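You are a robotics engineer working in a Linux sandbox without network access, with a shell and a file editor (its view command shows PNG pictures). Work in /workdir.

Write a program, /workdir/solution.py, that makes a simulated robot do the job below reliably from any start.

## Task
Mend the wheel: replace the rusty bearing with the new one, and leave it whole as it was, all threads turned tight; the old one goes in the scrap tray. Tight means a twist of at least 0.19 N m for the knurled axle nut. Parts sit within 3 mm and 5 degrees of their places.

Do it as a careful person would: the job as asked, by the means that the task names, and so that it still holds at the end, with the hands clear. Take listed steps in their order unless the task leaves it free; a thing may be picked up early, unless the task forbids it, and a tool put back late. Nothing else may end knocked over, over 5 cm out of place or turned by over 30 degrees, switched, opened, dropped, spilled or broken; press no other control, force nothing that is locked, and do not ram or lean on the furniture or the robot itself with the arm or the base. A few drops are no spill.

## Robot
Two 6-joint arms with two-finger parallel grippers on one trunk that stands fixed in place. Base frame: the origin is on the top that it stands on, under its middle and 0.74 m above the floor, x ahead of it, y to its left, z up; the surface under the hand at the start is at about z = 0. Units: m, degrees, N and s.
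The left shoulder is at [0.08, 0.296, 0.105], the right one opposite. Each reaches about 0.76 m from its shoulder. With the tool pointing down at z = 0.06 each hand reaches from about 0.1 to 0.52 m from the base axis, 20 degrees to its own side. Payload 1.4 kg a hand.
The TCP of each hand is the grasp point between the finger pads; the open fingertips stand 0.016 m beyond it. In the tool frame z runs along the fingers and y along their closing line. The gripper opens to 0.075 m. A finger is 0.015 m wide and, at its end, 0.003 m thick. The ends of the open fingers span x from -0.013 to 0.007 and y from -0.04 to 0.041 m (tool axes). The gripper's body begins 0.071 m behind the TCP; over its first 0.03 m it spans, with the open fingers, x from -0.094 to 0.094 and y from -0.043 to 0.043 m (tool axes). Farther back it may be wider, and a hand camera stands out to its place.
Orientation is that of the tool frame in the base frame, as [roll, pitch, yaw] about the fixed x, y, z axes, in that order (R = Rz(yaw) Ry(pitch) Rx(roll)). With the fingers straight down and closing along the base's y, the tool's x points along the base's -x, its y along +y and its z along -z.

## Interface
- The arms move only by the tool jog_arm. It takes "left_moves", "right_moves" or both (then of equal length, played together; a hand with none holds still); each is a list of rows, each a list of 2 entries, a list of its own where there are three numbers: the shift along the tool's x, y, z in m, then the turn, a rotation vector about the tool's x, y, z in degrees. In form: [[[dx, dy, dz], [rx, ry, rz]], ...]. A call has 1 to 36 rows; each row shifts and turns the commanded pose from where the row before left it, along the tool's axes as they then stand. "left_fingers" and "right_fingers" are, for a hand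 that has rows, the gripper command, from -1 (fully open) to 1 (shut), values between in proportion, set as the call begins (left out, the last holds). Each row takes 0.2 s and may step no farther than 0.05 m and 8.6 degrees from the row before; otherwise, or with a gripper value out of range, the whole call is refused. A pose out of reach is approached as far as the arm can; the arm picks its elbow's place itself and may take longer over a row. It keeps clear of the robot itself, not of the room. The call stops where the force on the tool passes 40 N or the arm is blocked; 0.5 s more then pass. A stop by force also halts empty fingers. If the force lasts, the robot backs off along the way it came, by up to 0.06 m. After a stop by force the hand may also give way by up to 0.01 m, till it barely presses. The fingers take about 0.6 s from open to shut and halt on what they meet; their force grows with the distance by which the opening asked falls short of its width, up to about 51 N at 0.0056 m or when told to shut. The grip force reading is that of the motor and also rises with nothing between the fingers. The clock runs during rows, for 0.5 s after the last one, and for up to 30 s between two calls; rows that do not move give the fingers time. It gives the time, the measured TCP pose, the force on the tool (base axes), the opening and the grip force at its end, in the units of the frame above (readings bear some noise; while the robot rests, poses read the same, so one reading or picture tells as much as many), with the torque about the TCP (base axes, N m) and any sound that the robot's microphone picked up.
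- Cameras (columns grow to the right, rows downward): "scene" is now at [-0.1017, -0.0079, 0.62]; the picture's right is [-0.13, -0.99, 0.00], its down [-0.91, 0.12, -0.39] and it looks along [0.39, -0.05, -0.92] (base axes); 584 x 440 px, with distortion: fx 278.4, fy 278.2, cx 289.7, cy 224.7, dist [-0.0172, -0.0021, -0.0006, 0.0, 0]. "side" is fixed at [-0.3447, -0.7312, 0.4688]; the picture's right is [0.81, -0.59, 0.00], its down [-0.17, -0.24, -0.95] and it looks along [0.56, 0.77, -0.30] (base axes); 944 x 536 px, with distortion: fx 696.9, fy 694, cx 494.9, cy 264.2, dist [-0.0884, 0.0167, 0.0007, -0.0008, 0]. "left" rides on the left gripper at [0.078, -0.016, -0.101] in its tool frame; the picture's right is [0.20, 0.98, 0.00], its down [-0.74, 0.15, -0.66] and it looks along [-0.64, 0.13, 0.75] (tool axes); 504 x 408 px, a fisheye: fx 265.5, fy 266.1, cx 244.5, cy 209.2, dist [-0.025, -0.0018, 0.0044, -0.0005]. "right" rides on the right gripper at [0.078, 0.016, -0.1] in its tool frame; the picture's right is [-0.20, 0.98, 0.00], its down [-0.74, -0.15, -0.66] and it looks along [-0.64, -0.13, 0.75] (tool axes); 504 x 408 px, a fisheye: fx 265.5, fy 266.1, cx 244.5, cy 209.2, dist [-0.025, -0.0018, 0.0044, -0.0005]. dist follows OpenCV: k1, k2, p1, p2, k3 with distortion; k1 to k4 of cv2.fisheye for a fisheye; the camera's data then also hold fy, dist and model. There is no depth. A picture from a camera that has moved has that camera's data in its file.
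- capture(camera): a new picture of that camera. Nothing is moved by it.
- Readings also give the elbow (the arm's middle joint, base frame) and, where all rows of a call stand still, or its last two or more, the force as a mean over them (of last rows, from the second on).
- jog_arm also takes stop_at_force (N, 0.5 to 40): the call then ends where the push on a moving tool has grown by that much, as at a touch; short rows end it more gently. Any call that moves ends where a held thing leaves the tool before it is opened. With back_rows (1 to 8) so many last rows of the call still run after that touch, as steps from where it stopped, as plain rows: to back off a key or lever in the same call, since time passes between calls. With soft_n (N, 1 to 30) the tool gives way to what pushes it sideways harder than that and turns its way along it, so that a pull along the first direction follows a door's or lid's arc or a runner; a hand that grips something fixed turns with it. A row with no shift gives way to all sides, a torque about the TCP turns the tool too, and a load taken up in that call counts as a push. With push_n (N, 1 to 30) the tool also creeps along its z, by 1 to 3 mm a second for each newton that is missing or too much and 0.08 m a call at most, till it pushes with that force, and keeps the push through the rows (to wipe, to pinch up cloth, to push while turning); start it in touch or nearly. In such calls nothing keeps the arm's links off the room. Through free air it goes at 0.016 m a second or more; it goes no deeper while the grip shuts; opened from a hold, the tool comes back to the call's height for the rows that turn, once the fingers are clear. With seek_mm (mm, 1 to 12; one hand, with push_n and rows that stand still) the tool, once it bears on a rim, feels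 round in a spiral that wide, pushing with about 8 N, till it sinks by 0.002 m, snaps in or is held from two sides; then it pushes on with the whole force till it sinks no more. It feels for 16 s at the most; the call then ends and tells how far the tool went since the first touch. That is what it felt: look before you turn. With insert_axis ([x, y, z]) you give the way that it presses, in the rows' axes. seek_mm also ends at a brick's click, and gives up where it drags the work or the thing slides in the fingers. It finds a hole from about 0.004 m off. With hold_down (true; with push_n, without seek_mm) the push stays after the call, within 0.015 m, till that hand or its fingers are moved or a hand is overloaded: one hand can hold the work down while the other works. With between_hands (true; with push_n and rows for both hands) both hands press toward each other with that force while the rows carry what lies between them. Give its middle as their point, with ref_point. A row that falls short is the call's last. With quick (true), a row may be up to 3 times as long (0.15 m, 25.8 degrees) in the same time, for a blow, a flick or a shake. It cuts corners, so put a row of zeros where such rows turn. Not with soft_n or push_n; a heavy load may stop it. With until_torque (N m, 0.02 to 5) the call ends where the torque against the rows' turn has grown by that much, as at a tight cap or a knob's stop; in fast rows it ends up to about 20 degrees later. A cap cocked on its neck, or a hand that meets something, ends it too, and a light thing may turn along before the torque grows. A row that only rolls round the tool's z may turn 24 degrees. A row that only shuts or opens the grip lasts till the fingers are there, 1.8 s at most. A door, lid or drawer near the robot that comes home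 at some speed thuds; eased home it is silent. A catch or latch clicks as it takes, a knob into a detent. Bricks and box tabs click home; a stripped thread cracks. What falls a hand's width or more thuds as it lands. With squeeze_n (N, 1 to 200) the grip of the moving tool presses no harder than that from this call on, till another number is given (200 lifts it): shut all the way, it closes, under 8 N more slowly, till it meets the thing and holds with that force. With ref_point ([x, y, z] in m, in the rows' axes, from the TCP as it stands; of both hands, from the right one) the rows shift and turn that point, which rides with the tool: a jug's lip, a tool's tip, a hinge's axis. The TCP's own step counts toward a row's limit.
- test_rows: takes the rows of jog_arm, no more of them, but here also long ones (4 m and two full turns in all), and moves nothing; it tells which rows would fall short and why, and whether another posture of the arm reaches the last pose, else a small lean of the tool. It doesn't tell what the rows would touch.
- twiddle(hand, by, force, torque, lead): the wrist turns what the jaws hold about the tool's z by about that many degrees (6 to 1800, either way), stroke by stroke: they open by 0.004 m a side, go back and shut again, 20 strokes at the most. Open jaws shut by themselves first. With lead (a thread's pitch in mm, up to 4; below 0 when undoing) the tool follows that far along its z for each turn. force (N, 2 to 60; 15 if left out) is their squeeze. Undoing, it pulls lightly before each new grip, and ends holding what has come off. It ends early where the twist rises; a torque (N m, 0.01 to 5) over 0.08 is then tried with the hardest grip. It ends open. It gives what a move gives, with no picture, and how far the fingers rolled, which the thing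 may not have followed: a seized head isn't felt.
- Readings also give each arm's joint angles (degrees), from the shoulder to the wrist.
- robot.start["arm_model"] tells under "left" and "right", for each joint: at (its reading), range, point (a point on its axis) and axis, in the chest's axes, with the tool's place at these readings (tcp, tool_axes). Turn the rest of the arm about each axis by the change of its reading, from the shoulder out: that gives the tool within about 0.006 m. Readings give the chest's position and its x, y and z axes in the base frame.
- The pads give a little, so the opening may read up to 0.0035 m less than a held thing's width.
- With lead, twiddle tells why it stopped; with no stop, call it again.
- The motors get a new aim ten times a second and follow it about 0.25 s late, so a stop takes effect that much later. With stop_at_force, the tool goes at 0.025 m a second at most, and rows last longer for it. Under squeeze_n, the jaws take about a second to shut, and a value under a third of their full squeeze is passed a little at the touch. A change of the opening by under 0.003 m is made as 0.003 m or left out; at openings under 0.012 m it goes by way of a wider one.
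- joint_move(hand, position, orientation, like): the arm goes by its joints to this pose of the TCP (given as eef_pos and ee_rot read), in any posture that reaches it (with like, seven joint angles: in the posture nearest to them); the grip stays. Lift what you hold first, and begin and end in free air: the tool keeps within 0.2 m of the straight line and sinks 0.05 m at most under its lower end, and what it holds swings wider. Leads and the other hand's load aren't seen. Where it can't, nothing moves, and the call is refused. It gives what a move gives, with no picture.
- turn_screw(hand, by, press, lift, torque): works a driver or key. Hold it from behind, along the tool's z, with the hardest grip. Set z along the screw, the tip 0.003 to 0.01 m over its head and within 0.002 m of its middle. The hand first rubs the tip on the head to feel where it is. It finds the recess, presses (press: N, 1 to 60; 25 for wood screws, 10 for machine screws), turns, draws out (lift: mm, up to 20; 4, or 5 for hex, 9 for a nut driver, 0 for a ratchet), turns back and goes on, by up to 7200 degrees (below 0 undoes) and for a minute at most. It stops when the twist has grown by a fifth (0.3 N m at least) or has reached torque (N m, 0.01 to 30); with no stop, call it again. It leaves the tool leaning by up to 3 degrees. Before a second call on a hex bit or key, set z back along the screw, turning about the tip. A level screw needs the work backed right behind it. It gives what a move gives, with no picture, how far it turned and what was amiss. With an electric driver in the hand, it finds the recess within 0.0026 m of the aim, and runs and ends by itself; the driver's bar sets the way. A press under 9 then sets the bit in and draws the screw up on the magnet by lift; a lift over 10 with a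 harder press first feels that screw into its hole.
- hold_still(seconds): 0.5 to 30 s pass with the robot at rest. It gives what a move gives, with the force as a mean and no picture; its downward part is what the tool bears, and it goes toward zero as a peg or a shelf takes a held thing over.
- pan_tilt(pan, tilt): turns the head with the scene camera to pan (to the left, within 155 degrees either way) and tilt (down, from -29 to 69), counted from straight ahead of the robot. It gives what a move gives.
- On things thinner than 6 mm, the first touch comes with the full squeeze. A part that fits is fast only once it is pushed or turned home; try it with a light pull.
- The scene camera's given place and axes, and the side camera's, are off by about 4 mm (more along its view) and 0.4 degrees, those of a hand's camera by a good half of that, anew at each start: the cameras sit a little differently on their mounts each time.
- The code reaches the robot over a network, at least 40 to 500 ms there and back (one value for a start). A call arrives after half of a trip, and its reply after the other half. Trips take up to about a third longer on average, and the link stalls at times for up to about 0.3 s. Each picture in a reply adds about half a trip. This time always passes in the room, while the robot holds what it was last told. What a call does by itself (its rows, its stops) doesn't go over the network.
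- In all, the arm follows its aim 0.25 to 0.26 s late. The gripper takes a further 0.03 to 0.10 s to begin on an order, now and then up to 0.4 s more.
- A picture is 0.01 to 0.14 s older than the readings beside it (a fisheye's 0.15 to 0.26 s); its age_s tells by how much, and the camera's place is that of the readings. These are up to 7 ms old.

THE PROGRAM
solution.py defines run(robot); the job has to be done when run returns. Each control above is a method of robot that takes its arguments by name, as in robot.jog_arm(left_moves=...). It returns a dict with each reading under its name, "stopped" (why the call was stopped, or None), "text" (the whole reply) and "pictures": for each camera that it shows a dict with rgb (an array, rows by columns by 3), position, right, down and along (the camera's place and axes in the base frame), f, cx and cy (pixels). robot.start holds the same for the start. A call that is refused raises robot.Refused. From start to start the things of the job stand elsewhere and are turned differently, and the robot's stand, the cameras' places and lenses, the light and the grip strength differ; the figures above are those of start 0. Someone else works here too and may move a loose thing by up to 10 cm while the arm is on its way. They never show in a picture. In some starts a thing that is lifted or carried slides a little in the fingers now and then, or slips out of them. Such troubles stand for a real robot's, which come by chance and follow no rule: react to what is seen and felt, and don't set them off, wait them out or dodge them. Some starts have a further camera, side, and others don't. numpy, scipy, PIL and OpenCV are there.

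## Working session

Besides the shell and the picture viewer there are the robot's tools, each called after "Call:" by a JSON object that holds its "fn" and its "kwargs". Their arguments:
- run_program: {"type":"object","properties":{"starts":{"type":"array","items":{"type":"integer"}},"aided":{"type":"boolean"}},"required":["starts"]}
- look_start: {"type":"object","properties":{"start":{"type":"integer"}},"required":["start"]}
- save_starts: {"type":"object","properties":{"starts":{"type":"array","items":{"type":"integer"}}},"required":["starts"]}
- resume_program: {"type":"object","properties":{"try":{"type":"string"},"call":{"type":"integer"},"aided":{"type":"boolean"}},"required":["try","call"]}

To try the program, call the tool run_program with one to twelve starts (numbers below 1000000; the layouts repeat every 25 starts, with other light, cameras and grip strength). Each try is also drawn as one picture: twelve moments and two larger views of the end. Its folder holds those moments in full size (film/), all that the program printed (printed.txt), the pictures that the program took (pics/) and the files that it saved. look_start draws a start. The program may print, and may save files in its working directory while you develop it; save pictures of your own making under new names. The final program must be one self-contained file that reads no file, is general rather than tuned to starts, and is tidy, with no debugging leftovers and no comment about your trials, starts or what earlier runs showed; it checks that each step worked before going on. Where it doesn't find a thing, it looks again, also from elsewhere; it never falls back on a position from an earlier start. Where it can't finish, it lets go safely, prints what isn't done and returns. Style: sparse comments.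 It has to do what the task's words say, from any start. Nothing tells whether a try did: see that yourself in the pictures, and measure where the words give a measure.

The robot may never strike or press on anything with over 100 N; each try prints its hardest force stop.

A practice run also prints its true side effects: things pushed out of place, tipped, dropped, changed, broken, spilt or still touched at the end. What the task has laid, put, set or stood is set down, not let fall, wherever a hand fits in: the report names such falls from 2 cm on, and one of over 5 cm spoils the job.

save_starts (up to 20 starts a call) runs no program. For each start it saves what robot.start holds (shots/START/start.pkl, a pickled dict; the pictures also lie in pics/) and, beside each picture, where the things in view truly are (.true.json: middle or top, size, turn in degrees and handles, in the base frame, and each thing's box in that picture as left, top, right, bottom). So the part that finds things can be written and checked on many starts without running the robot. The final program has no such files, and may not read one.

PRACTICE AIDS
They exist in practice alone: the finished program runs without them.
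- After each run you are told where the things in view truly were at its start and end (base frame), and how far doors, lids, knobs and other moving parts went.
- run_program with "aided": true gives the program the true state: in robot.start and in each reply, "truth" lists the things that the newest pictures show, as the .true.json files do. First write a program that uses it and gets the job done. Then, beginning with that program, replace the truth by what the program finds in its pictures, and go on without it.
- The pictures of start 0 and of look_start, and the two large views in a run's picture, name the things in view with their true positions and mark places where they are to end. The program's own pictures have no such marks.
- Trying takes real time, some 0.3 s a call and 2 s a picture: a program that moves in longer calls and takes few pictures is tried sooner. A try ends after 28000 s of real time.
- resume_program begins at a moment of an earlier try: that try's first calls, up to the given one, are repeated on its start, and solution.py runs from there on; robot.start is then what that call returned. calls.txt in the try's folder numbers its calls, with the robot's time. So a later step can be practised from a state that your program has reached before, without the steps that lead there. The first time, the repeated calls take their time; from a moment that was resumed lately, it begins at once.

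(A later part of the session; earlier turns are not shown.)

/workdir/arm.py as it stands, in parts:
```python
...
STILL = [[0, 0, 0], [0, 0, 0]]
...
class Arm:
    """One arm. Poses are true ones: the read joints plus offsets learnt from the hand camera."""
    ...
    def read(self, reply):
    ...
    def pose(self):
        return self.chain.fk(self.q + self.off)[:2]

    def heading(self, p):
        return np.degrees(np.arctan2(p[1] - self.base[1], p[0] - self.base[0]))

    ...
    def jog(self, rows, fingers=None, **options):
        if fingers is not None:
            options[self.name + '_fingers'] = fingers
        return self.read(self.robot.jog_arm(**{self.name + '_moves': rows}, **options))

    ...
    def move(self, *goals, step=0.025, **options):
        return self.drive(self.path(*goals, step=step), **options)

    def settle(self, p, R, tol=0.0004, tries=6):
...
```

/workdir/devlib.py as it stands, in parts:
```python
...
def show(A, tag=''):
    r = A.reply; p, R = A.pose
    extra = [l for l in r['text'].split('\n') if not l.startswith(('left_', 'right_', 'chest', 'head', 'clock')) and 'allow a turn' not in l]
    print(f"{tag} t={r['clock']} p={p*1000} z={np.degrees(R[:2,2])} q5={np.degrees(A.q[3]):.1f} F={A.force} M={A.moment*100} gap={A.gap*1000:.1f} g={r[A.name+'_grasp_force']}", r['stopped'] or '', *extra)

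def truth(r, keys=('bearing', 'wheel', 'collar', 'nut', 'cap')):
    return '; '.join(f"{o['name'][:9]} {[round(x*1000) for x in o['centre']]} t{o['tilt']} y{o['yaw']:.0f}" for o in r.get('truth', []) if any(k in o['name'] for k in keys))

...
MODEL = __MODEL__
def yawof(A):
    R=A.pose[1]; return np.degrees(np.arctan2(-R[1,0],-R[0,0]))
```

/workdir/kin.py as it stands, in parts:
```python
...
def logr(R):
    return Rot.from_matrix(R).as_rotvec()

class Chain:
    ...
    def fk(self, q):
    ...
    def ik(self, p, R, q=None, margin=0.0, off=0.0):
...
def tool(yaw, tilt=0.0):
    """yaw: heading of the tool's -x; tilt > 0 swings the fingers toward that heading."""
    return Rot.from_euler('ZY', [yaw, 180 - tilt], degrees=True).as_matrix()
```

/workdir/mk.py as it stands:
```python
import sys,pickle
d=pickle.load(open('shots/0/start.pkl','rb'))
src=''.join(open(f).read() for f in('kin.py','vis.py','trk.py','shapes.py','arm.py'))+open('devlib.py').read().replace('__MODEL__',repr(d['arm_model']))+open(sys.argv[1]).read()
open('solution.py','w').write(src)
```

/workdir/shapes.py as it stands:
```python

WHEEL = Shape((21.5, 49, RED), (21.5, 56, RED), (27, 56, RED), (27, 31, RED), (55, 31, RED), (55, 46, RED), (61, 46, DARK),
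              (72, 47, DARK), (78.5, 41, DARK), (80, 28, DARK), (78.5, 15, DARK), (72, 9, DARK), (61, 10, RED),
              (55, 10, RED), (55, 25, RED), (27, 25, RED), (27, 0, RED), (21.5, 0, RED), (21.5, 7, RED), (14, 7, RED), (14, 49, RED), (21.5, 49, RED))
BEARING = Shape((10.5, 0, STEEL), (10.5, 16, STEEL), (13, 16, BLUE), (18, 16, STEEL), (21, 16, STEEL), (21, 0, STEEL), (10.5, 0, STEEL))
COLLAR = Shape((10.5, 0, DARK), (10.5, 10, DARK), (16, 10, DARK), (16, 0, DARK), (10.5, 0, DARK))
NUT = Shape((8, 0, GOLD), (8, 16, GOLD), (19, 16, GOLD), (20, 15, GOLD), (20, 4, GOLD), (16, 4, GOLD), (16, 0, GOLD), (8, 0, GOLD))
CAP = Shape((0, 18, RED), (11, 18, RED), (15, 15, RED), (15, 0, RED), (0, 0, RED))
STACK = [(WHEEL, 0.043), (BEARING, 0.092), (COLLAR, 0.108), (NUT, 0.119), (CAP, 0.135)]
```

```bash
cd /workdir && cat dv.py mont.py e6.py; ls e*.py runs; cat runs/008_start0/printed.txt | head -80
```

```text
import pickle,json,sys,glob
exec(open('/workdir/kin.py').read()); exec(open('/workdir/vis.py').read())
from mont import mont
np.set_printoptions(precision=3, suppress=True, linewidth=200)
def loadpic(base):
    base=base.replace('.png','')
    p=json.load(open(base+'.json')); p['rgb']=cv2.imread(base+'.png')[...,::-1].copy(); return p
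def ringpts(o,ax,r,z,n=120):
    a=np.linspace(0,2*np.pi,n,endpoint=False); return o+np.c_[r*np.cos(a),r*np.sin(a),np.full(n,z)]@frame(ax).T
def zoom(pic,box,k):
    x0,y0,x1,y1=box
    M=np.array([[k,0,-x0*k],[0,k,-y0*k]],float)
    im=cv2.warpAffine(np.ascontiguousarray(pic['rgb'][...,::-1]),M,(int((x1-x0)*k),int((y1-y0)*k)),flags=cv2.INTER_CUBIC)
    def dots(uv,col=(0,255,0),r=1):
        for u in (np.asarray(uv).reshape(-1,2)-[x0,y0])*k:
            if np.all(np.abs(u)<1e4): cv2.circle(im,(int(round(u[0]*4)),int(round(u[1]*4))),int(r*4),col,-1,cv2.LINE_AA,2)
    return im,dots
exec(open('/workdir/trk.py').read()); exec(open('/workdir/shapes.py').read())
def overlay(pic,v,k=3,box=None,pad=12,lasts=None):
    lasts=lasts or [v.last]
    alluv=np.vstack([l[1] for l in lasts])
    if box is None: box=(*(alluv.min(0)-pad).astype(int),*(alluv.max(0)+pad).astype(int))
    im,dots=zoom(pic,box,k)
    for (P,uv,n,a,b,off,clear,res) in lasts:
        fit=uv+n*(off-res)[:,None]
        good=(clear>0.3)&(np.abs(res)<1)
        dots(fit[good],(0,255,0)); dots(fit[~good],(255,0,255))
    return im
def rpy(a): return Rot.from_euler('xyz',a,degrees=True).as_matrix()
import cv2,sys,numpy as np
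def mont(files,out,cols=3,scale=1.0,labels=None):
    ims=[cv2.imread(f) if isinstance(f,str) else f for f in files]
    h=max(i.shape[0] for i in ims); w=max(i.shape[1] for i in ims)
    rows=(len(ims)+cols-1)//cols
    M=np.zeros((rows*h,cols*w,3),np.uint8)
    for k,i in enumerate(ims):
        r,c=divmod(k,cols); M[r*h:r*h+i.shape[0],c*w:c*w+i.shape[1]]=i
        lab=labels[k] if labels else (files[k][-22:] if isinstance(files[k],str) else str(k))
        cv2.putText(M,str(lab),(c*w+3,r*h+14),0,0.45,(0,255,255),1)
    if scale!=1: M=cv2.resize(M,None,fx=scale,fy=scale,interpolation=cv2.INTER_AREA if scale<1 else cv2.INTER_CUBIC)
    cv2.imwrite(out,M)
if __name__=='__main__':
    mont(sys.argv[4:],sys.argv[1],int(sys.argv[2]),float(sys.argv[3]))
def run(robot):
    L=Arm(robot,'left',MODEL['left'])
    L.off=np.radians([1.0704153863221102, 0.10611699694780033, 0.3799582792583954, -0.16956228406970644, 2.3358594074619803, -0.711706997022318]); L.cov*=0.05
    W=np.array([0.165,0.05,0]); az=L.heading(W); P=W+[0,0,0.139]
    L.jog([STILL]*4,fingers=1); show(L,'grip')
    y0=yawof(L)
    for i in range(14):
        # pure commanded roll
        L.jog([[[0,0,0],[0,0,-1.5]]]+[STILL]*2); show(L,'cmd %.1f yaw %.1f'%(1.5*(i+1),yawof(L)-y0))
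        if i%2: print(truth(robot.capture(camera='side'),['knurl']))
    for i in range(3):
        L.jog([[[0,0,0],[0,0,-5]]]*3+[STILL]*2); show(L,'yaw %.1f'%(yawof(L)-y0))
        print(truth(robot.capture(camera='side'),['knurl']))
    L.look()
    for i in range(3):
        L.jog([[[0,0,0],[0,0,5]]]*3+[STILL]*2); show(L,'yaw %.1f'%(yawof(L)-y0))
    for i in range(14):
        L.jog([[[0,0,0],[0,0,2]]]+[STILL]*2); show(L,'back cmd %.1f yaw %.1f'%(21-2*(i+1),yawof(L)-y0))
        if i%2: print(truth(robot.capture(camera='side'),['knurl']))
e2.py
e3.py
e4.py
e5.py
e6.py

runs:
003_start0
004_start0
005_start0
005_start1
005_start9
006_start0
007_start0
007_start1
008_start0
grip t=70.5 p=[166.4  51.1 138.9] z=[0.7 0.3] q5=79.5 F=[ 2.5 -2.   0.1] M=[ 9.  2. -8.] gap=38.9 g=51.0 
cmd 1.5 yaw 0.1 t=71.7 p=[166.6  51.  138.8] z=[0.7 0.3] q5=79.5 F=[ 2.7 -1.3 -0.4] M=[  7.   2. -19.] gap=38.9 g=50.7 
cmd 3.0 yaw 0.3 t=72.9 p=[167.2  51.  138.9] z=[0.7 0.3] q5=79.5 F=[ 2.9 -0.4 -0.2] M=[  1.  11. -38.] gap=38.9 g=51.0 
knurled a [165, 50, 127] t0 y-90
cmd 4.5 yaw 1.2 t=74.3 p=[167.3  51.1 138.8] z=[0.7 0.3] q5=79.5 F=[ 4.3 -1.9  1.3] M=[ -5.  31. -43.] gap=38.9 g=50.9 
cmd 6.0 yaw 2.6 t=75.5 p=[167.1  51.  138.8] z=[0.7 0.3] q5=79.5 F=[ 3.  -0.9  1.2] M=[-14.  30. -43.] gap=38.9 g=51.1 
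knurled a [165, 50, 127] t0 y-88
cmd 7.5 yaw 4.1 t=77.0 p=[166.8  51.  138.9] z=[0.8 0.3] q5=79.5 F=[ 3.7 -2.4  2.2] M=[-13.  36. -46.] gap=38.9 g=50.7 
cmd 9.0 yaw 5.5 t=78.2 p=[167.1  51.1 138.8] z=[0.7 0.4] q5=79.6 F=[ 4.  -3.   1.7] M=[-18.  35. -42.] gap=38.9 g=50.2 
knurled a [165, 50, 127] t0 y-85
cmd 10.5 yaw 7.0 t=79.6 p=[167.3  51.2 138.8] z=[0.8 0.4] q5=79.5 F=[ 4.  -3.6  1.8] M=[-17.  30. -45.] gap=38.9 g=50.8 
cmd 12.0 yaw 8.6 t=80.8 p=[166.8  51.1 138.8] z=[0.8 0.5] q5=79.6 F=[ 4.1 -2.2  1.3] M=[-22.  36. -42.] gap=38.9 g=50.7 
knurled a [165, 50, 127] t0 y-82
cmd 13.5 yaw 10.6 t=82.2 p=[166.9  51.1 138.8] z=[0.8 0.4] q5=79.6 F=[ 5.1 -4.6  2.6] M=[ -5.  37. -33.] gap=38.9 g=50.7 
cmd 15.0 yaw 12.1 t=83.4 p=[167.1  51.2 138.8] z=[0.8 0.5] q5=79.6 F=[ 3.3 -2.4  1. ] M=[-30.  31. -35.] gap=38.9 g=50.7 
knurled a [165, 50, 127] t0 y-78
cmd 16.5 yaw 13.8 t=85.0 p=[167.2  51.3 138.7] z=[0.7 0.4] q5=79.5 F=[ 4.6 -3.9  2.2] M=[-22.  30. -33.] gap=38.9 g=51.2 
cmd 18.0 yaw 15.6 t=86.3 p=[166.8  51.2 138.8] z=[0.8 0.4] q5=79.5 F=[ 5.8 -4.8  2.9] M=[ -4.  38. -29.] gap=38.9 g=51.3 
knurled a [165, 50, 127] t0 y-75
cmd 19.5 yaw 16.9 t=87.6 p=[167.   51.3 138.7] z=[0.8 0.5] q5=79.6 F=[ 4.3 -2.7  1.3] M=[-28.  29. -28.] gap=38.9 g=51.5 
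cmd 21.0 yaw 18.6 t=88.8 p=[167.1  51.4 138.7] z=[0.7 0.6] q5=79.6 F=[ 4.4 -2.4  1.7] M=[-44.  16. -27.] gap=38.9 g=51.0 
knurled a [165, 50, 127] t0 y-72
yaw 34.5 t=90.6 p=[166.8  51.9 138.5] z=[1.  0.5] q5=79.3 F=[ 5.7 -2.8  3.4] M=[-31.  32. -13.] gap=38.9 g=51.1 
knurled a [165, 50, 127] t0 y-55
yaw 49.6 t=92.4 p=[166.9  52.4 138.3] z=[1.  0.8] q5=79.2 F=[ 4.8 -3.4  3.7] M=[-29.  15. -12.] gap=38.9 g=50.9 
knurled a [165, 50, 127] t0 y-40
yaw 65.0 t=94.2 p=[166.8  53.1 138.1] z=[1.4 0.9] q5=78.9 F=[ 5.3 -3.6  3.3] M=[  0.  15. -11.] gap=38.9 g=50.5 
knurled a [165, 50, 127] t0 y-25
yaw 53.1 t=96.2 p=[166.7  52.9 138. ] z=[ 1.6 -0.4] q5=77.9 F=[-1.4  2.5 -0.4] M=[59. -3.  8.] gap=38.6 g=50.7 
yaw 37.6 t=97.8 p=[166.7  52.3 138.2] z=[ 1.1 -0.3] q5=78.3 F=[-2.1  8.1  0.2] M=[-15.  -4.  11.] gap=38.6 g=50.3 
yaw 22.9 t=99.4 p=[166.4  52.  138.4] z=[ 1.2 -0.8] q5=78.1 F=[-0.2  7.4  0. ] M=[-3. 13. 20.] gap=38.6 g=50.7 
back cmd 19.0 yaw 21.0 t=100.7 p=[166.4  51.8 138.5] z=[ 1.  -0.7] q5=78.2 F=[-1.5  8.1  1.5] M=[-22.  -7.  20.] gap=38.6 g=50.4 
back cmd 17.0 yaw 19.4 t=101.9 p=[166.5  51.6 138.5] z=[ 1.1 -0.9] q5=78.1 F=[ 0.4  5.8 -0.4] M=[ 3. 10. 22.] gap=38.6 g=50.3 
knurled a [165, 50, 127] t0 y-69
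back cmd 15.0 yaw 17.4 t=103.2 p=[166.4  51.8 138.6] z=[ 1.  -0.8] q5=78.2 F=[ 0.   6.9 -0.1] M=[-14.  14.  23.] gap=38.6 g=50.4 
back cmd 13.0 yaw 15.5 t=104.5 p=[166.4  51.6 138.5] z=[ 1.  -0.9] q5=78.1 F=[ 0.4  7.9 -0.7] M=[-30.  17.  25.] gap=38.6 g=50.4 
knurled a [165, 50, 127] t0 y-73
back cmd 11.0 yaw 13.8 t=105.9 p=[166.3  51.6 138.5] z=[ 1.  -0.9] q5=78.2 F=[-0.9  8.3  0.4] M=[-29.  17.  33.] gap=38.6 g=50.7 
back cmd 9.0 yaw 11.8 t=107.1 p=[166.3  51.6 138.7] z=[ 1.  -0.8] q5=78.3 F=[-0.1  9.  -0.4] M=[-27.  17.  27.] gap=38.6 g=50.1 
knurled a [165, 50, 127] t0 y-77
back cmd 7.0 yaw 9.9 t=108.5 p=[166.2  51.4 138.7] z=[ 0.9 -0.8] q5=78.4 F=[-0.7  7.3  0.5] M=[-26.  15.  34.] gap=38.6 g=50.0 
back cmd 5.0 yaw 8.2 t=109.7 p=[166.4  51.2 138.7] z=[ 1.  -0.9] q5=78.2 F=[ 1.2  5.8 -0.4] M=[-10.   8.  37.] gap=38.6 g=49.9 
knurled a [165, 50, 127] t0 y-80
back cmd 3.0 yaw 5.9 t=111.1 p=[166.2  51.5 138.8] z=[ 1.  -0.8] q5=78.3 F=[-0.2  6.7 -0.8] M=[-12.   6.  33.] gap=38.4 g=49.0 
back cmd 1.0 yaw 3.1 t=112.3 p=[166.1  51.6 138.9] z=[ 1.  -0.8] q5=78.4 F=[-0.4  7.7  0. ] M=[-9.  9. 21.] gap=38.2 g=47.4 
knurled a [165, 50, 127] t0 y-81
back cmd -1.0 yaw 2.1 t=113.7 p=[166.3  51.2 139. ] z=[ 1.  -0.8] q5=78.4 F=[0.5 5.4 0.7] M=[ 7. 11. 28.] gap=38.2 g=46.9 
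back cmd -3.0 yaw 0.5 t=114.9 p=[166.3  51.1 139. ] z=[ 0.9 -0.8] q5=78.4 F=[-1.   5.4 -0.1] M=[-9.  1. 35.] gap=37.9 g=47.1 
knurled a [165, 50, 127] t0 y-82
back cmd -5.0 yaw -1.3 t=116.3 p=[166.2  51.1 139.1] z=[ 0.9 -0.8] q5=78.5 F=[0.2 5.1 0.5] M=[-15.   1.  43.] gap=37.9 g=47.1 
back cmd -7.0 yaw -3.2 t=117.5 p=[166.2  51.1 139. ] z=[ 0.9 -0.8] q5=78.4 F=[0.  4.6 0.4] M=[ -5. -10.  40.] gap=37.9 g=46.9 
knurled a [165, 50, 127] t0 y-86
```

View /workdir/start0/pics/000_scene.png

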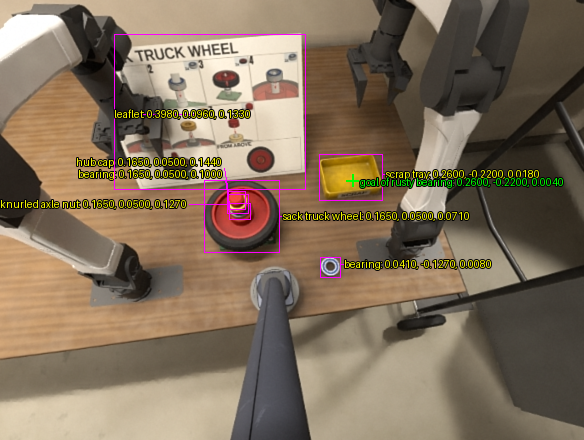

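View /workdir/start0/pics/000_side.png

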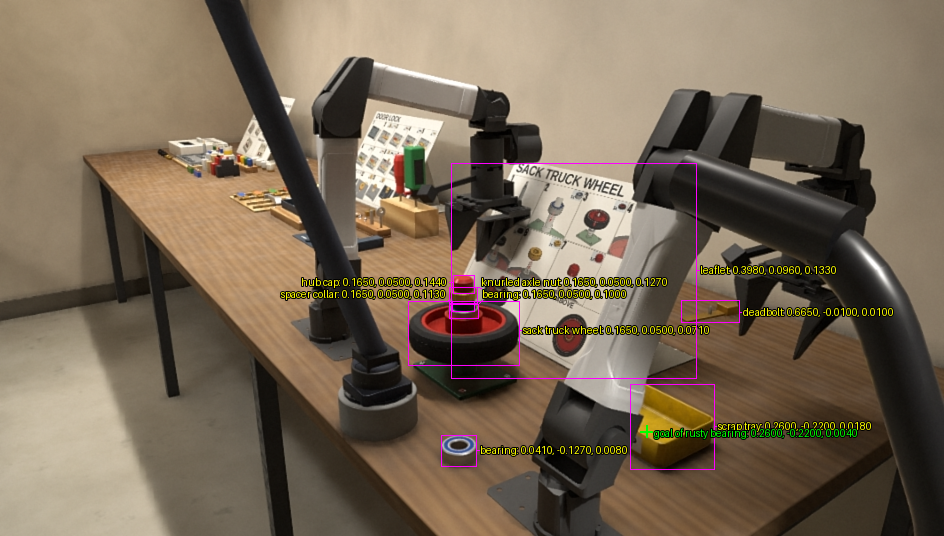

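```bash
cd /workdir && cat e5.py; cat e4.py; python3 -c "
import json
for o in json.load(open('shots/0/pics/000_side.true.json')) if isinstance(json.load(open('shots/0/pics/000_side.true.json')),list) else [json.load(open('shots/0/pics/000_side.true.json'))]: print(o)
" | cut -c1-2500; ls runs/008_start0; tail -20 runs/008_start0/printed.txt
```

```text
def run(robot):
    L=Arm(robot,'left',MODEL['left'])
    W=np.array([0.165,0.05,0]); az=L.heading(W)
    L.move((np.array([0.25,0.26,0.17]),tool(-10,10)),(np.array([0.2,0.17,0.21]),tool(az,20)),(W+[0,0,0.21],tool(az,20)))
    q0=L.aim.copy(); cur=[q0.copy()]; log=[]
    def cmd(ds,rest=2,tag=''):
        rows=[]
        for d in ds:
            p0,R0=L.chain.fk(cur[0])[:2]; cur[0]=q0+np.radians(d); p,R=L.chain.fk(cur[0])[:2]
            rows.append([(R0.T @ (p - p0)).tolist(), np.degrees(logr(R0.T @ R)).tolist()])
        L.jog(rows+[STILL]*rest); log.append((tag,np.degrees(cur[0]-q0),np.degrees(L.q-q0),L.force,L.moment,L.reply['clock']))
    S=np.array([1,1,-1,1,1,1.])
    for d in list(np.arange(0,1.6,.2))+list(np.arange(1.6,-1.6,-.2))+list(np.arange(-1.6,1.01,.2)): cmd([d*S],tag='st')
    for d in (-1,1,-1,1): 
        cmd([d*S],tag='jump'); cmd([d*S],rest=5,tag='wait')
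    for d in (-1,1,-1,1): 
        cmd([x*S for x in np.linspace(-d,d,6)[1:]],tag='ramp'); cmd([d*S],rest=5,tag='wait')
    for j in range(6):
        for d in (-1,1):
            x=S.copy(); x[j]*=d; cmd([x],tag='one%d'%j)
    pickle.dump(log,open('log.pkl','wb'))
def run(robot):
    L=Arm(robot,'left',MODEL['left'])
    W=np.array([0.165,0.05,0]); az=L.heading(W)
    L.move((np.array([0.25,0.26,0.17]),tool(-10,10)),(np.array([0.2,0.17,0.21]),tool(az,20)),(W+[0,0,0.21],tool(az,20))); show(L)
    sight(L,STACK,W)
    L.move((W+[0,0,0.18],tool(az,6))); show(L)
    sight(L,STACK,W); print(np.degrees(L.off))
    R=tool(az,0)
    for z in (0.168,0.155):
        for i in range(4):
            L.move((W+[0,0,z],R),step=0.006); show(L)
        sight(L,STACK,W)
    L.settle(W+[0,0,0.155],R); show(L)
    L.jog([STILL]*4,fingers=1); show(L,'grip')
    sight(L,STACK,W)
    for z in (0.158,0.161,0.164,0.167,0.170,0.173):
        L.move((W+[0,0,z],R),step=0.006); show(L); print(truth(robot.capture(camera='side'),['cap']))
    L.move((W+[0,0.01,0.19],tool(az,10))); show(L)
    sight(L,STACK[:-1],W)
    print(truth(robot.capture(camera='side')))
    P=np.array([0.14,0.19,0])
    L.move((P+[0,0,0.17],tool(az,5)),(P+[0,0,0.04],R)); show(L)
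    L.move((P+[0,0,0.0],R),step=0.004,stop_at_force=6); show(L)
    L.jog([STILL]*3); show(L)
    L.look()
    L.jog([STILL]*4,fingers=-1); show(L,'open')
    L.move((P+[0,0,0.06],R)); show(L); L.look()
    print(truth(robot.capture(camera='scene')))
    L.move((P+[0,0,0.17],tool(az,5)),(W+[0,0,0.172],tool(az,3))); show(L)
    sight(L,STACK[:-1],W)
    L.move((W+[0,0,0.139],R),step=0.01); L.settle(W+[0,0,0.139],R); show(L)
    sight(L,STACK[:-1],W)
    L.settle(W+[0,0,0.139],R); show(L)
    print(np.degrees(L.off).tolist())
    for by in (-90,90):
        L.read(robot.twiddle(hand='left',by=by,force=30,lead=2*np.sign(by))); show(L,'twiddle')
        print(truth(robot.capture(camera='side')))
{'time_s': 0.0, 'things': [{'name': 'bearing', 'centre': [0.041, -0.127, 0.008], 'size': [0.042, 0.042, 0.016], 'yaw': -161.0, 'tilt': 0, 'foot_top_z': [0.0, 0.016], 'box': [441, 435, 476, 466]}, {'name': 'sack truck wheel', 'centre': [0.165, 0.05, 0.071], 'size': [0.16, 0.16, 0.056], 'yaw': -90.0, 'tilt': 0, 'foot_top_z': [0.043, 0.099], 'box': [408, 301, 519, 365]}, {'name': 'bearing', 'centre': [0.165, 0.05, 0.1], 'size': [0.042, 0.042, 0.016], 'yaw': -90.0, 'tilt': 0, 'foot_top_z': [0.092, 0.108], 'box': [449, 304, 478, 318]}, {'name': 'spacer collar', 'centre': [0.165, 0.05, 0.113], 'size': [0.032, 0.032, 0.01], 'yaw': -90.0, 'tilt': 0, 'foot_top_z': [0.108, 0.118], 'box': [452, 301, 474, 311]}, {'name': 'knurled axle nut', 'centre': [0.165, 0.05, 0.127], 'size': [0.04, 0.04, 0.016], 'yaw': -90.0, 'tilt': 0, 'foot_top_z': [0.119, 0.135], 'box': [449, 287, 477, 303]}, {'name': 'hub cap', 'centre': [0.165, 0.05, 0.144], 'size': [0.03, 0.03, 0.018], 'yaw': -90.0, 'tilt': 0, 'foot_top_z': [0.135, 0.153], 'box': [453, 275, 474, 293]}, {'name': 'scrap tray inside', 'top': [0.26, -0.22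, 0.004], 'size': [0.132, 0.092], 'yaw': -90.0}, {'name': 'leaflet', 'centre': [0.398, 0.096, 0.133], 'size': [0.42, 0.193, 0.265], 'yaw': -91.0, 'tilt': 0, 'foot_top_z': [0.0, 0.265], 'box': [451, 163, 696, 378]}, {'name': 'scrap tray', 'centre': [0.26, -0.22, 0.018], 'size': [0.14, 0.1, 0.036], 'yaw': -90.0, 'tilt': 0, 'foot_top_z': [0.0, 0.036], 'box': [630, 384, 714, 469]}, {'name': 'deadbolt', 'centre': [0.665, -0.01, 0.01], 'size': [0.124, 0.03, 0.019], 'yaw': -11.0, 'tilt': 0, 'foot_top_z': [0.0, 0.019], 'box': [681, 300, 739, 322]}]}
calls.txt
film
film.png
pics
printed.txt
solution.py
back cmd 17.0 yaw 19.4 t=101.9 p=[166.5  51.6 138.5] z=[ 1.1 -0.9] q5=78.1 F=[ 0.4  5.8 -0.4] M=[ 3. 10. 22.] gap=38.6 g=50.3 
knurled a [165, 50, 127] t0 y-69
back cmd 15.0 yaw 17.4 t=103.2 p=[166.4  51.8 138.6] z=[ 1.  -0.8] q5=78.2 F=[ 0.   6.9 -0.1] M=[-14.  14.  23.] gap=38.6 g=50.4 
back cmd 13.0 yaw 15.5 t=104.5 p=[166.4  51.6 138.5] z=[ 1.  -0.9] q5=78.1 F=[ 0.4  7.9 -0.7] M=[-30.  17.  25.] gap=38.6 g=50.4 
knurled a [165, 50, 127] t0 y-73
back cmd 11.0 yaw 13.8 t=105.9 p=[166.3  51.6 138.5] z=[ 1.  -0.9] q5=78.2 F=[-0.9  8.3  0.4] M=[-29.  17.  33.] gap=38.6 g=50.7 
back cmd 9.0 yaw 11.8 t=107.1 p=[166.3  51.6 138.7] z=[ 1.  -0.8] q5=78.3 F=[-0.1  9.  -0.4] M=[-27.  17.  27.] gap=38.6 g=50.1 
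knurled a [165, 50, 127] t0 y-77
back cmd 7.0 yaw 9.9 t=108.5 p=[166.2  51.4 138.7] z=[ 0.9 -0.8] q5=78.4 F=[-0.7  7.3  0.5] M=[-26.  15.  34.] gap=38.6 g=50.0 
back cmd 5.0 yaw 8.2 t=109.7 p=[166.4  51.2 138.7] z=[ 1.  -0.9] q5=78.2 F=[ 1.2  5.8 -0.4] M=[-10.   8.  37.] gap=38.6 g=49.9 
knurled a [165, 50, 127] t0 y-80
back cmd 3.0 yaw 5.9 t=111.1 p=[166.2  51.5 138.8] z=[ 1.  -0.8] q5=78.3 F=[-0.2  6.7 -0.8] M=[-12.   6.  33.] gap=38.4 g=49.0 
back cmd 1.0 yaw 3.1 t=112.3 p=[166.1  51.6 138.9] z=[ 1.  -0.8] q5=78.4 F=[-0.4  7.7  0. ] M=[-9.  9. 21.] gap=38.2 g=47.4 
knurled a [165, 50, 127] t0 y-81
back cmd -1.0 yaw 2.1 t=113.7 p=[166.3  51.2 139. ] z=[ 1.  -0.8] q5=78.4 F=[0.5 5.4 0.7] M=[ 7. 11. 28.] gap=38.2 g=46.9 
back cmd -3.0 yaw 0.5 t=114.9 p=[166.3  51.1 139. ] z=[ 0.9 -0.8] q5=78.4 F=[-1.   5.4 -0.1] M=[-9.  1. 35.] gap=37.9 g=47.1 
knurled a [165, 50, 127] t0 y-82
back cmd -5.0 yaw -1.3 t=116.3 p=[166.2  51.1 139.1] z=[ 0.9 -0.8] q5=78.5 F=[0.2 5.1 0.5] M=[-15.   1.  43.] gap=37.9 g=47.1 
back cmd -7.0 yaw -3.2 t=117.5 p=[166.2  51.1 139. ] z=[ 0.9 -0.8] q5=78.4 F=[0.  4.6 0.4] M=[ -5. -10.  40.] gap=37.9 g=46.9 
knurled a [165, 50, 127] t0 y-86
```

```bash
cd /workdir && cat > e7.py <<'EOF'
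def run(robot):
    L=Arm(robot,'left',MODEL['left'])
    print(np.degrees(L.chain.lim))
    L.off=np.radians([1.0704153863221102, 0.10611699694780033, 0.3799582792583954, -0.16956228406970644, 2.3358594074619803, -0.711706997022318]); L.cov*=0.05
    W=np.array([0.165,0.05,0]); az=L.heading(W); P=W+[0,0,0.139]
    def tr(): 
        t=robot.capture(camera='side'); print('   ',truth(t,['knurl','collar','wheel']))
    z=0.139
    for k in range(8):
        L.move((W+[0,0,z],tool(az-55)),rest=1); L.settle(W+[0,0,z],tool(az-55),tol=0.0007,tries=2); show(L,'at')
        L.jog([STILL]*4,fingers=1); show(L,'grip')
        z0=L.pose[0][2]
        for a in (-25,15,55):
            L.move((W+[0,0,z+0.001],tool(az+a))); show(L,'turn %d %.1f'%(a,yawof(L)-az))
        L.move((W+[0,0,z+0.005],tool(az+55))); show(L,'pull'); tr()
        L.move((W+[0,0,z+0.001],tool(az+55)))
        L.jog([STILL]*3,fingers=-0.4); show(L,'open'); tr()
EOF
python3 mk.py e7.py
```

```text
(no output)
```

Call:
{"fn": "resume_program", "kwargs": {"try": "006_start0", "call": 56, "aided": true}}

```text
start 0: the program ran to its end; ended at 260 s after 95 calls; force stops 4, the hardest at 46 N; side effects: axle nut is still touched; picture: runs/009_start0/film.png
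truly, at the start (base frame, m): bearing middle [0.041, -0.127, 0.008], turned -161.0 degrees; sack truck wheel middle [0.165, 0.05, 0.071], turned -90.0 degrees; bearing middle [0.165, 0.05, 0.1], turned -90.0 degrees; spacer collar middle [0.165, 0.05, 0.113], turned -90.0 degrees; knurled axle nut middle [0.165, 0.05, 0.127], turned -90.0 degrees; hub cap middle [0.165, 0.05, 0.144], turned -90.0 degrees; scrap tray inside top [0.26, -0.22, 0.004], turned -90.0 degrees; leaflet middle [0.398, 0.096, 0.133], turned -91.0 degrees; scrap tray middle [0.26, -0.22, 0.018], turned -90.0 degrees; deadbolt middle [0.665, -0.01, 0.01], turned -11.0 degrees
truly, at the end (base frame, m): bearing middle [0.041, -0.127, 0.008], turned -161.0 degrees; sack truck wheel middle [0.165, 0.05, 0.071], turned -90.0 degrees; bearing middle [0.165, 0.05, 0.1], turned -90.0 degrees; spacer collar middle [0.165, 0.05, 0.113], turned -90.0 degrees; knurled axle nut middle [0.165, 0.05, 0.129], turned 9.0 degrees; hub cap middle [0.13, 0.192, 0.009], turned -91.0 degrees; scrap tray inside top [0.26, -0.22, 0.004], turned -90.0 degrees; scrap tray middle [0.26, -0.22, 0.018], turned -90.0 degrees; leaflet middle [0.398, 0.096, 0.133], turned -91.0 degrees; deadbolt middle [0.665, -0.01, 0.01], turned -11.0 degrees
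z=[ 0.9 -0.3] q5=82.0 F=[-4.5  3.7 15.4] M=[  7.  -7. -40.] gap=9.6 g=50.9  stops so far: 2, the hardest at 46 N
turn 15 14.2 t=228.2 p=[165.4  54.2 151.1] z=[ 0.7 -1.3] q5=80.8 F=[ 2.9 -0.7 26.2] M=[ 25.  -1. -46.] gap=9.6 g=51.2  stops so far: 2, the hardest at 46 N
turn 55 55.2 t=231.6 p=[163.7  52.9 147.5] z=[-0.1 -0.2] q5=80.8 F=[ 3.4  2.2 30.3] M=[ 34. -48. -34.] gap=9.6 g=50.7  stops so far: 2, the hardest at 46 N
pull t=232.8 p=[163.9  52.4 147.2] z=[-0.4  0.7] q5=81.6 F=[ 0.5  9.1 29.1] M=[ -3. -34. -23.] gap=9.6 g=50.6  stops so far: 2, the hardest at 46 N
    sack truc [165, 50, 71] t0 y-90; spacer co [165, 50, 113] t0 y-90; knurled a [165, 50, 129] t0 y12
open t=235.6 p=[161.3  34.  149.2] z=[-0.8 -4.6] q5=77.5 F=[ 3.7  1.  38.9] M=[117. -33. -12.] gap=52.8 g=0.0  stops so far: 2, the hardest at 46 N
    sack truc [165, 50, 71] t0 y-90; spacer co [165, 50, 113] t0 y-90; knurled a [165, 50, 129] t0 y13
at t=245.1 p=[156.5  66.4 153.1] z=[-0.8  3.2] q5=84.9 F=[-4.3  2.8 25.8] M=[-29. -38.   3.] gap=52.1 g=0.0  stops so far: 3, the hardest at 46 N
grip t=246.0 p=[172.   57.3 154.7] z=[3.4 1.2] q5=82.2 F=[0.2 0.5 3.3] M=[ 5. -2. -2.] gap=15.4 g=0.1 stopped in row 1 (left hand): the force on the tool passed its limit at 40 N (the readings are from after the stop); the commanded pose is now the measured one stops so far: 4, the hardest at 46 N stopped in row 1 (left hand): the force on the tool passed its limit at 40 N (the readings are from after the stop); the commanded pose is now the measured one
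turn -25 -26.2 t=249.0 p=[170.   59.5 154. ] z=[2.  0.8] q5=82.5 F=[-1.2 -0.1  9.4] M=[ 11.  10. -14.] gap=15.4 g=0.0  stops so far: 4, the hardest at 46 N
turn 15 14.5 t=252.5 p=[163.   60.  153.2] z=[-0.1  1. ] q5=83.4 F=[ 2.  -0.5 15.3] M=[  6.   5. -14.] gap=15.1 g=0.1  stops so far: 4, the hardest at 46 N
turn 55 54.8 t=255.9 p=[158.1  55.8 152.1] z=[-0.9 -0.6] q5=81.6 F=[ 0.   4.3 22.4] M=[ 33. -23. -13.] gap=16.1 g=2.0  stops so far: 4, the hardest at 46 N
pull t=257.1 p=[159.1  54.4 149.5] z=[-1.9  1.6] q5=83.4 F=[-3.6 10.4 20.7] M=[ -3. -23.  -5.] gap=15.6 g=0.4  stops so far: 4, the hardest at 46 N
    sack truc [165, 50, 71] t0 y-90; spacer co [165, 50, 113] t0 y-90; knurled a [165, 50, 129] t0 y8
open t=260.1 p=[157.1  38.5 150.3] z=[-2.  -4.4] q5=78.3 F=[-0.3  3.7 30.2] M=[ 88. -11.  -8.] gap=53.0 g=1.1  stops so far: 4, the hardest at 46 N
    sack truc [165, 50, 71] t0 y-90; spacer co [165, 50, 113] t0 y-90; knurled a [165, 50, 129] t0 y9
```

```bash
cd /workdir && cut -c1-260 runs/009_start0/printed.txt | head -60
```

```text
[[-148.  173.]
 [ -88.  118.]
 [   2.  175.]
 [ -88.   88.]
 [   2.  178.]
 [-118.  118.]]
at t=73.5 p=[165.1  50.6 138.1] z=[-0.1  0.2] q5=79.0 F=[ 1.5 -3.9  2. ] M=[-6. -1.  6.] gap=74.9 g=0.1 
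grip t=75.1 p=[165.8  50.6 137.8] z=[0.2 0.2] q5=78.9 F=[ 0.3 -0.6  1.3] M=[3. 0. 1.] gap=38.9 g=50.9 
turn -25 -26.0 t=78.1 p=[166.5  50.  137.7] z=[ 0. -0.] q5=79.1 F=[ 0.4  3.1 -5.1] M=[ 16.  35. -11.] gap=38.9 g=51.0 
turn 15 14.9 t=81.5 p=[167.4  51.3 138. ] z=[0.2 0.3] q5=79.4 F=[ 6.4 -5.1 -0.3] M=[-38.  50. -11.] gap=38.9 g=50.8 
turn 55 54.8 t=85.0 p=[168.3  52.8 137.5] z=[1.1 1.1] q5=79.3 F=[ 4.3 -1.3 -1.6] M=[-74.  18. -10.] gap=39.1 g=51.0 
pull t=86.2 p=[167.7  53.8 138.2] z=[0.8 1.3] q5=79.7 F=[ -0.1   4.4 -15.1] M=[-70.  11.  -8.] gap=39.1 g=50.9 
    sack truc [165, 50, 71] t0 y-90; spacer co [165, 50, 113] t0 y-90; knurled a [165, 50, 127] t0 y21
open t=88.8 p=[160.8  48.2 149.6] z=[-0.3 -1.5] q5=80.2 F=[ 2.   1.6 -3.8] M=[ 0. -8. -6.] gap=52.3 g=1.3 
    sack truc [165, 50, 71] t0 y-90; spacer co [165, 50, 113] t0 y-90; knurled a [165, 50, 127] t0 y21
at t=98.3 p=[164.5  49.4 139.6] z=[-0.  -0.2] q5=79.1 F=[-1.1 -0.1  3.3] M=[ 6. 10. -4.] gap=52.1 g=0.0 
grip t=99.9 p=[165.9  49.  139.6] z=[ 0.3 -0.3] q5=78.8 F=[-1.8 -0.3  4.3] M=[ 0.  4. -6.] gap=38.4 g=50.9 
turn -25 -25.6 t=102.9 p=[167.2  49.2 139.7] z=[ 0.3 -0.4] q5=79.2 F=[-0.7  4.1 -3. ] M=[  5.  22. -12.] gap=38.4 g=50.3 
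turn 15 14.9 t=106.4 p=[168.4  50.9 139.6] z=[0.6 0.1] q5=79.5 F=[ 4.7 -4.2  2. ] M=[-25.  23. -14.] gap=38.4 g=50.5 
turn 55 55.1 t=109.8 p=[169.8  53.3 138.7] z=[0.9 0.8] q5=79.3 F=[ 4.8 -2.   3.5] M=[-53.  19. -12.] gap=38.2 g=49.8 
pull t=111.0 p=[168.9  53.6 139.4] z=[0.8 1. ] q5=79.8 F=[ 3.5  6.8 -8.9] M=[-59.  27.  -6.] gap=38.2 g=49.7 
    sack truc [165, 50, 71] t0 y-90; spacer co [165, 50, 113] t0 y-90; knurled a [165, 50, 128] t0 y130
open t=113.8 p=[157.5  48.8 140.6] z=[-1.3  0. ] q5=79.8 F=[ 4.  -1.7 -0.3] M=[ -1. -10.  -6.] gap=52.3 g=0.4 
    sack truc [165, 50, 71] t0 y-90; spacer co [165, 50, 113] t0 y-90; knurled a [165, 50, 128] t0 y132
at t=123.1 p=[167.1  17.6 133. ] z=[-0.2 -7. ] q5=71.7 F=[ 1.9 -5.9  1.6] M=[-4. -3.  7.] gap=52.3 g=0.1 
grip t=124.9 p=[166.7  19.1 133.1] z=[-0.2 -6.6] q5=72.1 F=[ 1.2 -4.7  1.7] M=[-7. -1.  0.] gap=0.0 g=39.0 
turn -25 -26.6 t=128.0 p=[167.4  29.3 138.6] z=[ 0.4 -4.6] q5=75.6 F=[-2.9  2.7 -4.6] M=[  7.  -6. -10.] gap=0.0 g=39.2 
turn 15 15.8 t=131.4 p=[172.2  30.8 138. ] z=[ 1.7 -4.2] q5=75.3 F=[  2.5 -11.    0.4] M=[-11.   3. -13.] gap=0.0 g=39.2 
turn 55 46.2 t=133.4 p=[175.5  33.3 137.3] z=[ 2.1 -3.5] q5=75.2 F=[  4.6 -14.8  -1. ] M=[-16.  -5.  -7.] gap=0.0 g=39.1  left hand out of reach, approached as far as the arm can: row 7 (row 7: joint 4 at its end (1 is at the shoulder); short by 0.004 m and 5.
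pull t=134.2 p=[175.4  33.4 137.3] z=[ 2.2 -3.4] q5=75.2 F=[  4.8 -14.1  -0.2] M=[-4.  5. -3.] gap=0.0 g=39.5  left hand out of reach, approached as far as the arm can: row 1 (row 1: joint 4 at its end (1 is at the shoulder); short by 0.009 m and 4.0 degrees)
    sack truc [165, 50, 71] t0 y-90; spacer co [165, 50, 113] t0 y-90; knurled a [165, 50, 127] t0 y66
open t=136.8 p=[167.2  63.5 140.6] z=[0.5 2.2] q5=81.0 F=[ 3.1 -8.3  0.7] M=[ -8. -10.   4.] gap=52.3 g=1.6 
    sack truc [165, 50, 71] t0 y-90; spacer co [165, 50, 113] t0 y-90; knurled a [165, 50, 128] t0 y167
at t=145.7 p=[154.3  44.2 138.2] z=[-1.7 -1.6] q5=78.0 F=[-0.1  4.7 -2.2] M=[11. -5.  8.] gap=52.1 g=0.0 
grip t=147.5 p=[152.8  31.7 137.2] z=[-2.6 -4.6] q5=75.5 F=[-1.4  4.1 -2. ] M=[-3.  2.  0.] gap=0.0 g=25.7 
turn -25 -26.2 t=150.6 p=[156.3  31.4 136.9] z=[-2.5 -4.2] q5=76.4 F=[-7.1  1.9 -3.8] M=[ 0. -7. -8.] gap=0.0 g=25.7 
turn 15 15.5 t=154.2 p=[161.9  31.9 137.2] z=[-1.3 -4.1] q5=76.3 F=[-3.9 -9.8 -2.7] M=[-20.   6.  -2.] gap=0.0 g=26.0 
turn 55 54.8 t=157.4 p=[178.4  85.2 147.8] z=[3.6 8.7] q5=86.4 F=[ 3.1 -4.9  2.3] M=[-2. -9. -6.] gap=0.0 g=26.5 
pull t=159.4 p=[172.   73.1 146. ] z=[1.9 5.2] q5=84.0 F=[7.  0.1 5. ] M=[15.  1.  8.] gap=0.0 g=25.8 
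    sack truc [165, 50, 71] t0 y-90; spacer co [165, 50, 113] t0 y-90; knurled a [165, 50, 128] t0 y-142
open t=163.2 p=[166.8  97.3 150.4] z=[ 1.3 10.6] q5=89.0 F=[ 9.  12.3 11.2] M=[-11. -14.  20.] gap=50.4 g=0.1 
    sack truc [165, 50, 71] t0 y-90; spacer co [165, 50, 113] t0 y-90; knurled a [165, 50, 128] t0 y-114
at t=172.9 p=[165.1  50.8 138.6] z=[-0.3  0.1] q5=79.1 F=[-3.8  4.2 -3.7] M=[-10.   5.  -1.] gap=52.3 g=0.0 
grip t=174.5 p=[166.2  50.5 139.1] z=[ 0.  -0.1] q5=79.0 F=[-3.1  5.4  0.5] M=[ -7. -13. -10.] gap=38.6 g=51.1 
turn -25 -25.6 t=177.3 p=[167.3  50.5 138.9] z=[ 0.3 -0.1] q5=79.2 F=[-2.4  4.9 -1.4] M=[-10.  19. -10.] gap=38.4 g=50.8 
turn 15 14.8 t=180.7 p=[167.8  51.1 138.8] z=[0.5 0.4] q5=79.6 F=[1.5 0.5 0.3] M=[-34.  24. -13.] gap=38.4 g=50.7 
turn 55 55.5 t=184.2 p=[168.7  52.3 138.5] z=[1.2 1. ] q5=79.3 F=[ 5.6 -3.7 -0.3] M=[-24.  15. -10.] gap=38.4 g=51.1 
pull t=185.4 p=[168.2  53.4 139. ] z=[1.  1.2] q5=79.7 F=[ 0.9  2.5 -6.7] M=[-24.   2.   9.] gap=38.4 g=51.1 
    sack truc [165, 50, 71] t0 y-90; spacer co [165, 50, 113] t0 y-90; knurled a [165, 50, 129] t0 y-1
open t=188.2 p=[158.5  48.4 143.6] z=[-1.4 -1. ] q5=79.6 F=[ 3.  -0.4 -2.5] M=[  1. -12.   2.] gap=52.3 g=1.1 
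    sack truc [165, 50, 71] t0 y-90; spacer co [165, 50, 113] t0 y-90; knurled a [165, 50, 129] t0 y0
at t=196.7 p=[154.6  51.  152.4] z=[-1.5 -1.3] q5=81.4 F=[-9.3  0.1 25.7] M=[ -8. -59.   5.] gap=51.4 g=0.0 
grip t=197.6 p=[172.6  36.3 155.6] z=[ 3.3 -4.8] q5=77.3 F=[-1.4  0.3  7.4] M=[ 6.  2. -2.] gap=27.1 g=0.0 stopped in row 1 (left hand): the force on the tool passed its limit at 40 N (the readings are from after the stop); the commanded pose is now the measur
turn -25 -26.1 t=200.6 p=[173.   42.6 155.2] z=[ 3.3 -3.9] q5=78.5 F=[-0.1  2.2  7.1] M=[-1. 12. -8.] gap=27.1 g=0.0  stops so far: 1, the hardest at 40 N
turn 15 15.0 t=204.0 p=[168.7  50.  152.9] z=[ 1.4 -1.5] q5=80.9 F=[ 3.8 -4.2 20. ] M=[ 16.  -4. -15.] gap=27.6 g=0.7  stops so far: 1, the hardest at 40 N
turn 55 55.8 t=207.4 p=[168.4  54.2 151.2] z=[ 1.7 -1.2] q5=80.1 F=[ 5.7 -0.7 25.4] M=[ 53. -20. -12.] gap=27.6 g=0.8  stops so far: 1, the hardest at 40 N
pull t=208.6 p=[168.1  52.9 148.4] z=[0.5 0.7] q5=81.6 F=[ 6.3  5.1 24.8] M=[ 27. -20.   5.] gap=27.6 g=1.4  stops so far: 1, the hardest at 40 N
    sack truc [165, 50, 71] t0 y-90; spacer co [165, 50, 113] t0 y-90; knurled a [165, 50, 129] t0 y46
open t=211.5 p=[165.2  42.4 149.5] z=[ 0.9 -3.4] q5=78.1 F=[ 8.1 -1.  33.9] M=[ 97. -28. -11.] gap=52.6 g=0.1  stops so far: 1, the hardest at 40 N
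    sack truc [165, 50, 71] t0 y-90; spacer co [165, 50, 113] t0 y-90; knurled a [165, 50, 129] t0 y46
```

View /workdir/runs/009_start0/film.png

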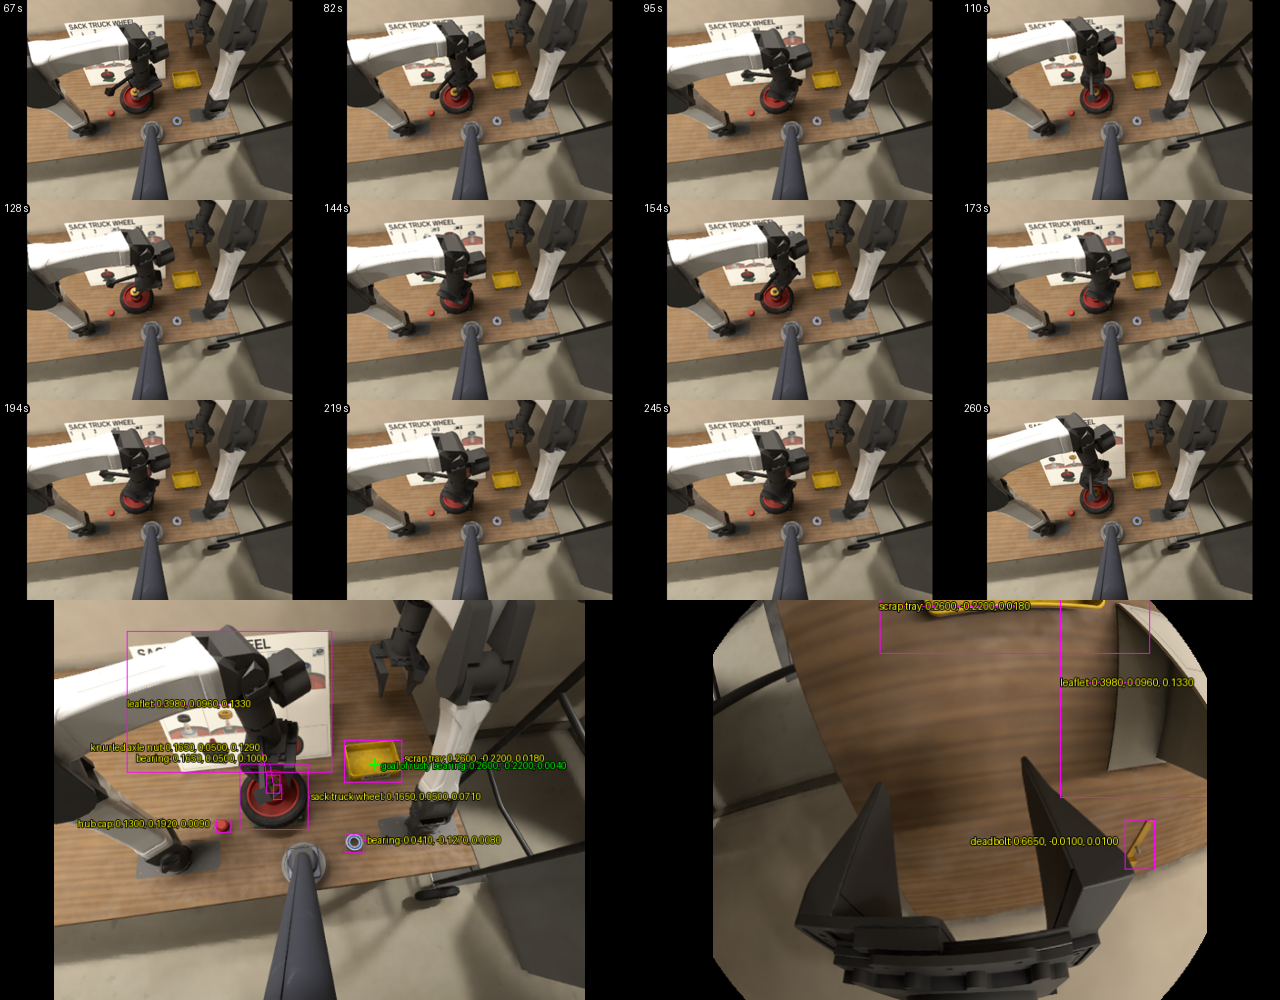

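```bash
cd /workdir && cat > e8.py <<'EOF'
def run(robot):
    log=[]
    for name,sg in (('left',1),('right',-1)):
        L=Arm(robot,name,robot.start['arm_model'][name]); L.off*=0
        poses=[([0.25,0.26*sg,0.17],tool(-10*sg,10)),([0.2,0.17*sg,0.21],tool(-45*sg,20)),([0.2,0.17*sg,0.21],tool(-45*sg,20)),([0.165,0.05*sg,0.21],tool(-66*sg,20)),([0.2,0.16*sg,0.16],tool(-45*sg,0)),([0.2,0.16*sg,0.16],tool(-45*sg+60,0)),([0.22,0.3*sg,0.06],tool(0,0)),([0.25,0.3*sg,0.17],tool(0,10))]
        for p,R in poses:
            p=np.array(p)
            try: r=robot.joint_move(hand=name,position=p.tolist(),orientation=Rot.from_matrix(R).as_euler('xyz',degrees=True).tolist())
            except robot.Refused as e: print('refused',e); continue
            L.read(r); q0=L.chain.ik(p,R,L.q)[0]
            print(name,p*1000,'t',r['clock'],'after jm',np.degrees(q0-L.q).round(2).tolist(), (L.read_pose[0]-p)*1000, r['text'].split('\n')[-1][:150])
            cur=[q0.copy()]
            def cmd(ds,rest=2,tag=''):
                rows=[]
                for d in ds:
                    p0,R0=L.chain.fk(cur[0])[:2]; cur[0]=q0+np.radians(d); p,R=L.chain.fk(cur[0])[:2]
                    rows.append([(R0.T @ (p - p0)).tolist(), np.degrees(logr(R0.T @ R)).tolist()])
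                L.jog(rows+[STILL]*rest); log.append((name,tag,np.degrees(cur[0]),np.degrees(L.q),L.force,L.moment,L.reply['clock']))
                return np.degrees(cur[0]-L.q)
            S=np.array([1,1,-1,1,1,1.]); res={1:[],-1:[]}
            last=0
            for d in (2,-2,2,-2,2,-2):
                res[np.sign(d)].append(cmd([x*S for x in np.linspace(last,d,6)[1:]],tag=d)); last=d
            a,b=np.mean(res[1],0),np.mean(res[-1],0)
            print('    centre',((a+b)/2).round(2).tolist(),'half',((a-b)/2*S).round(2).tolist(),'sd',np.std(np.r_[res[1]-a,res[-1]-b],0).round(2).tolist())
    pickle.dump(log,open('log.pkl','wb'))
EOF
python3 mk.py e8.py
```

```text
(no output)
```

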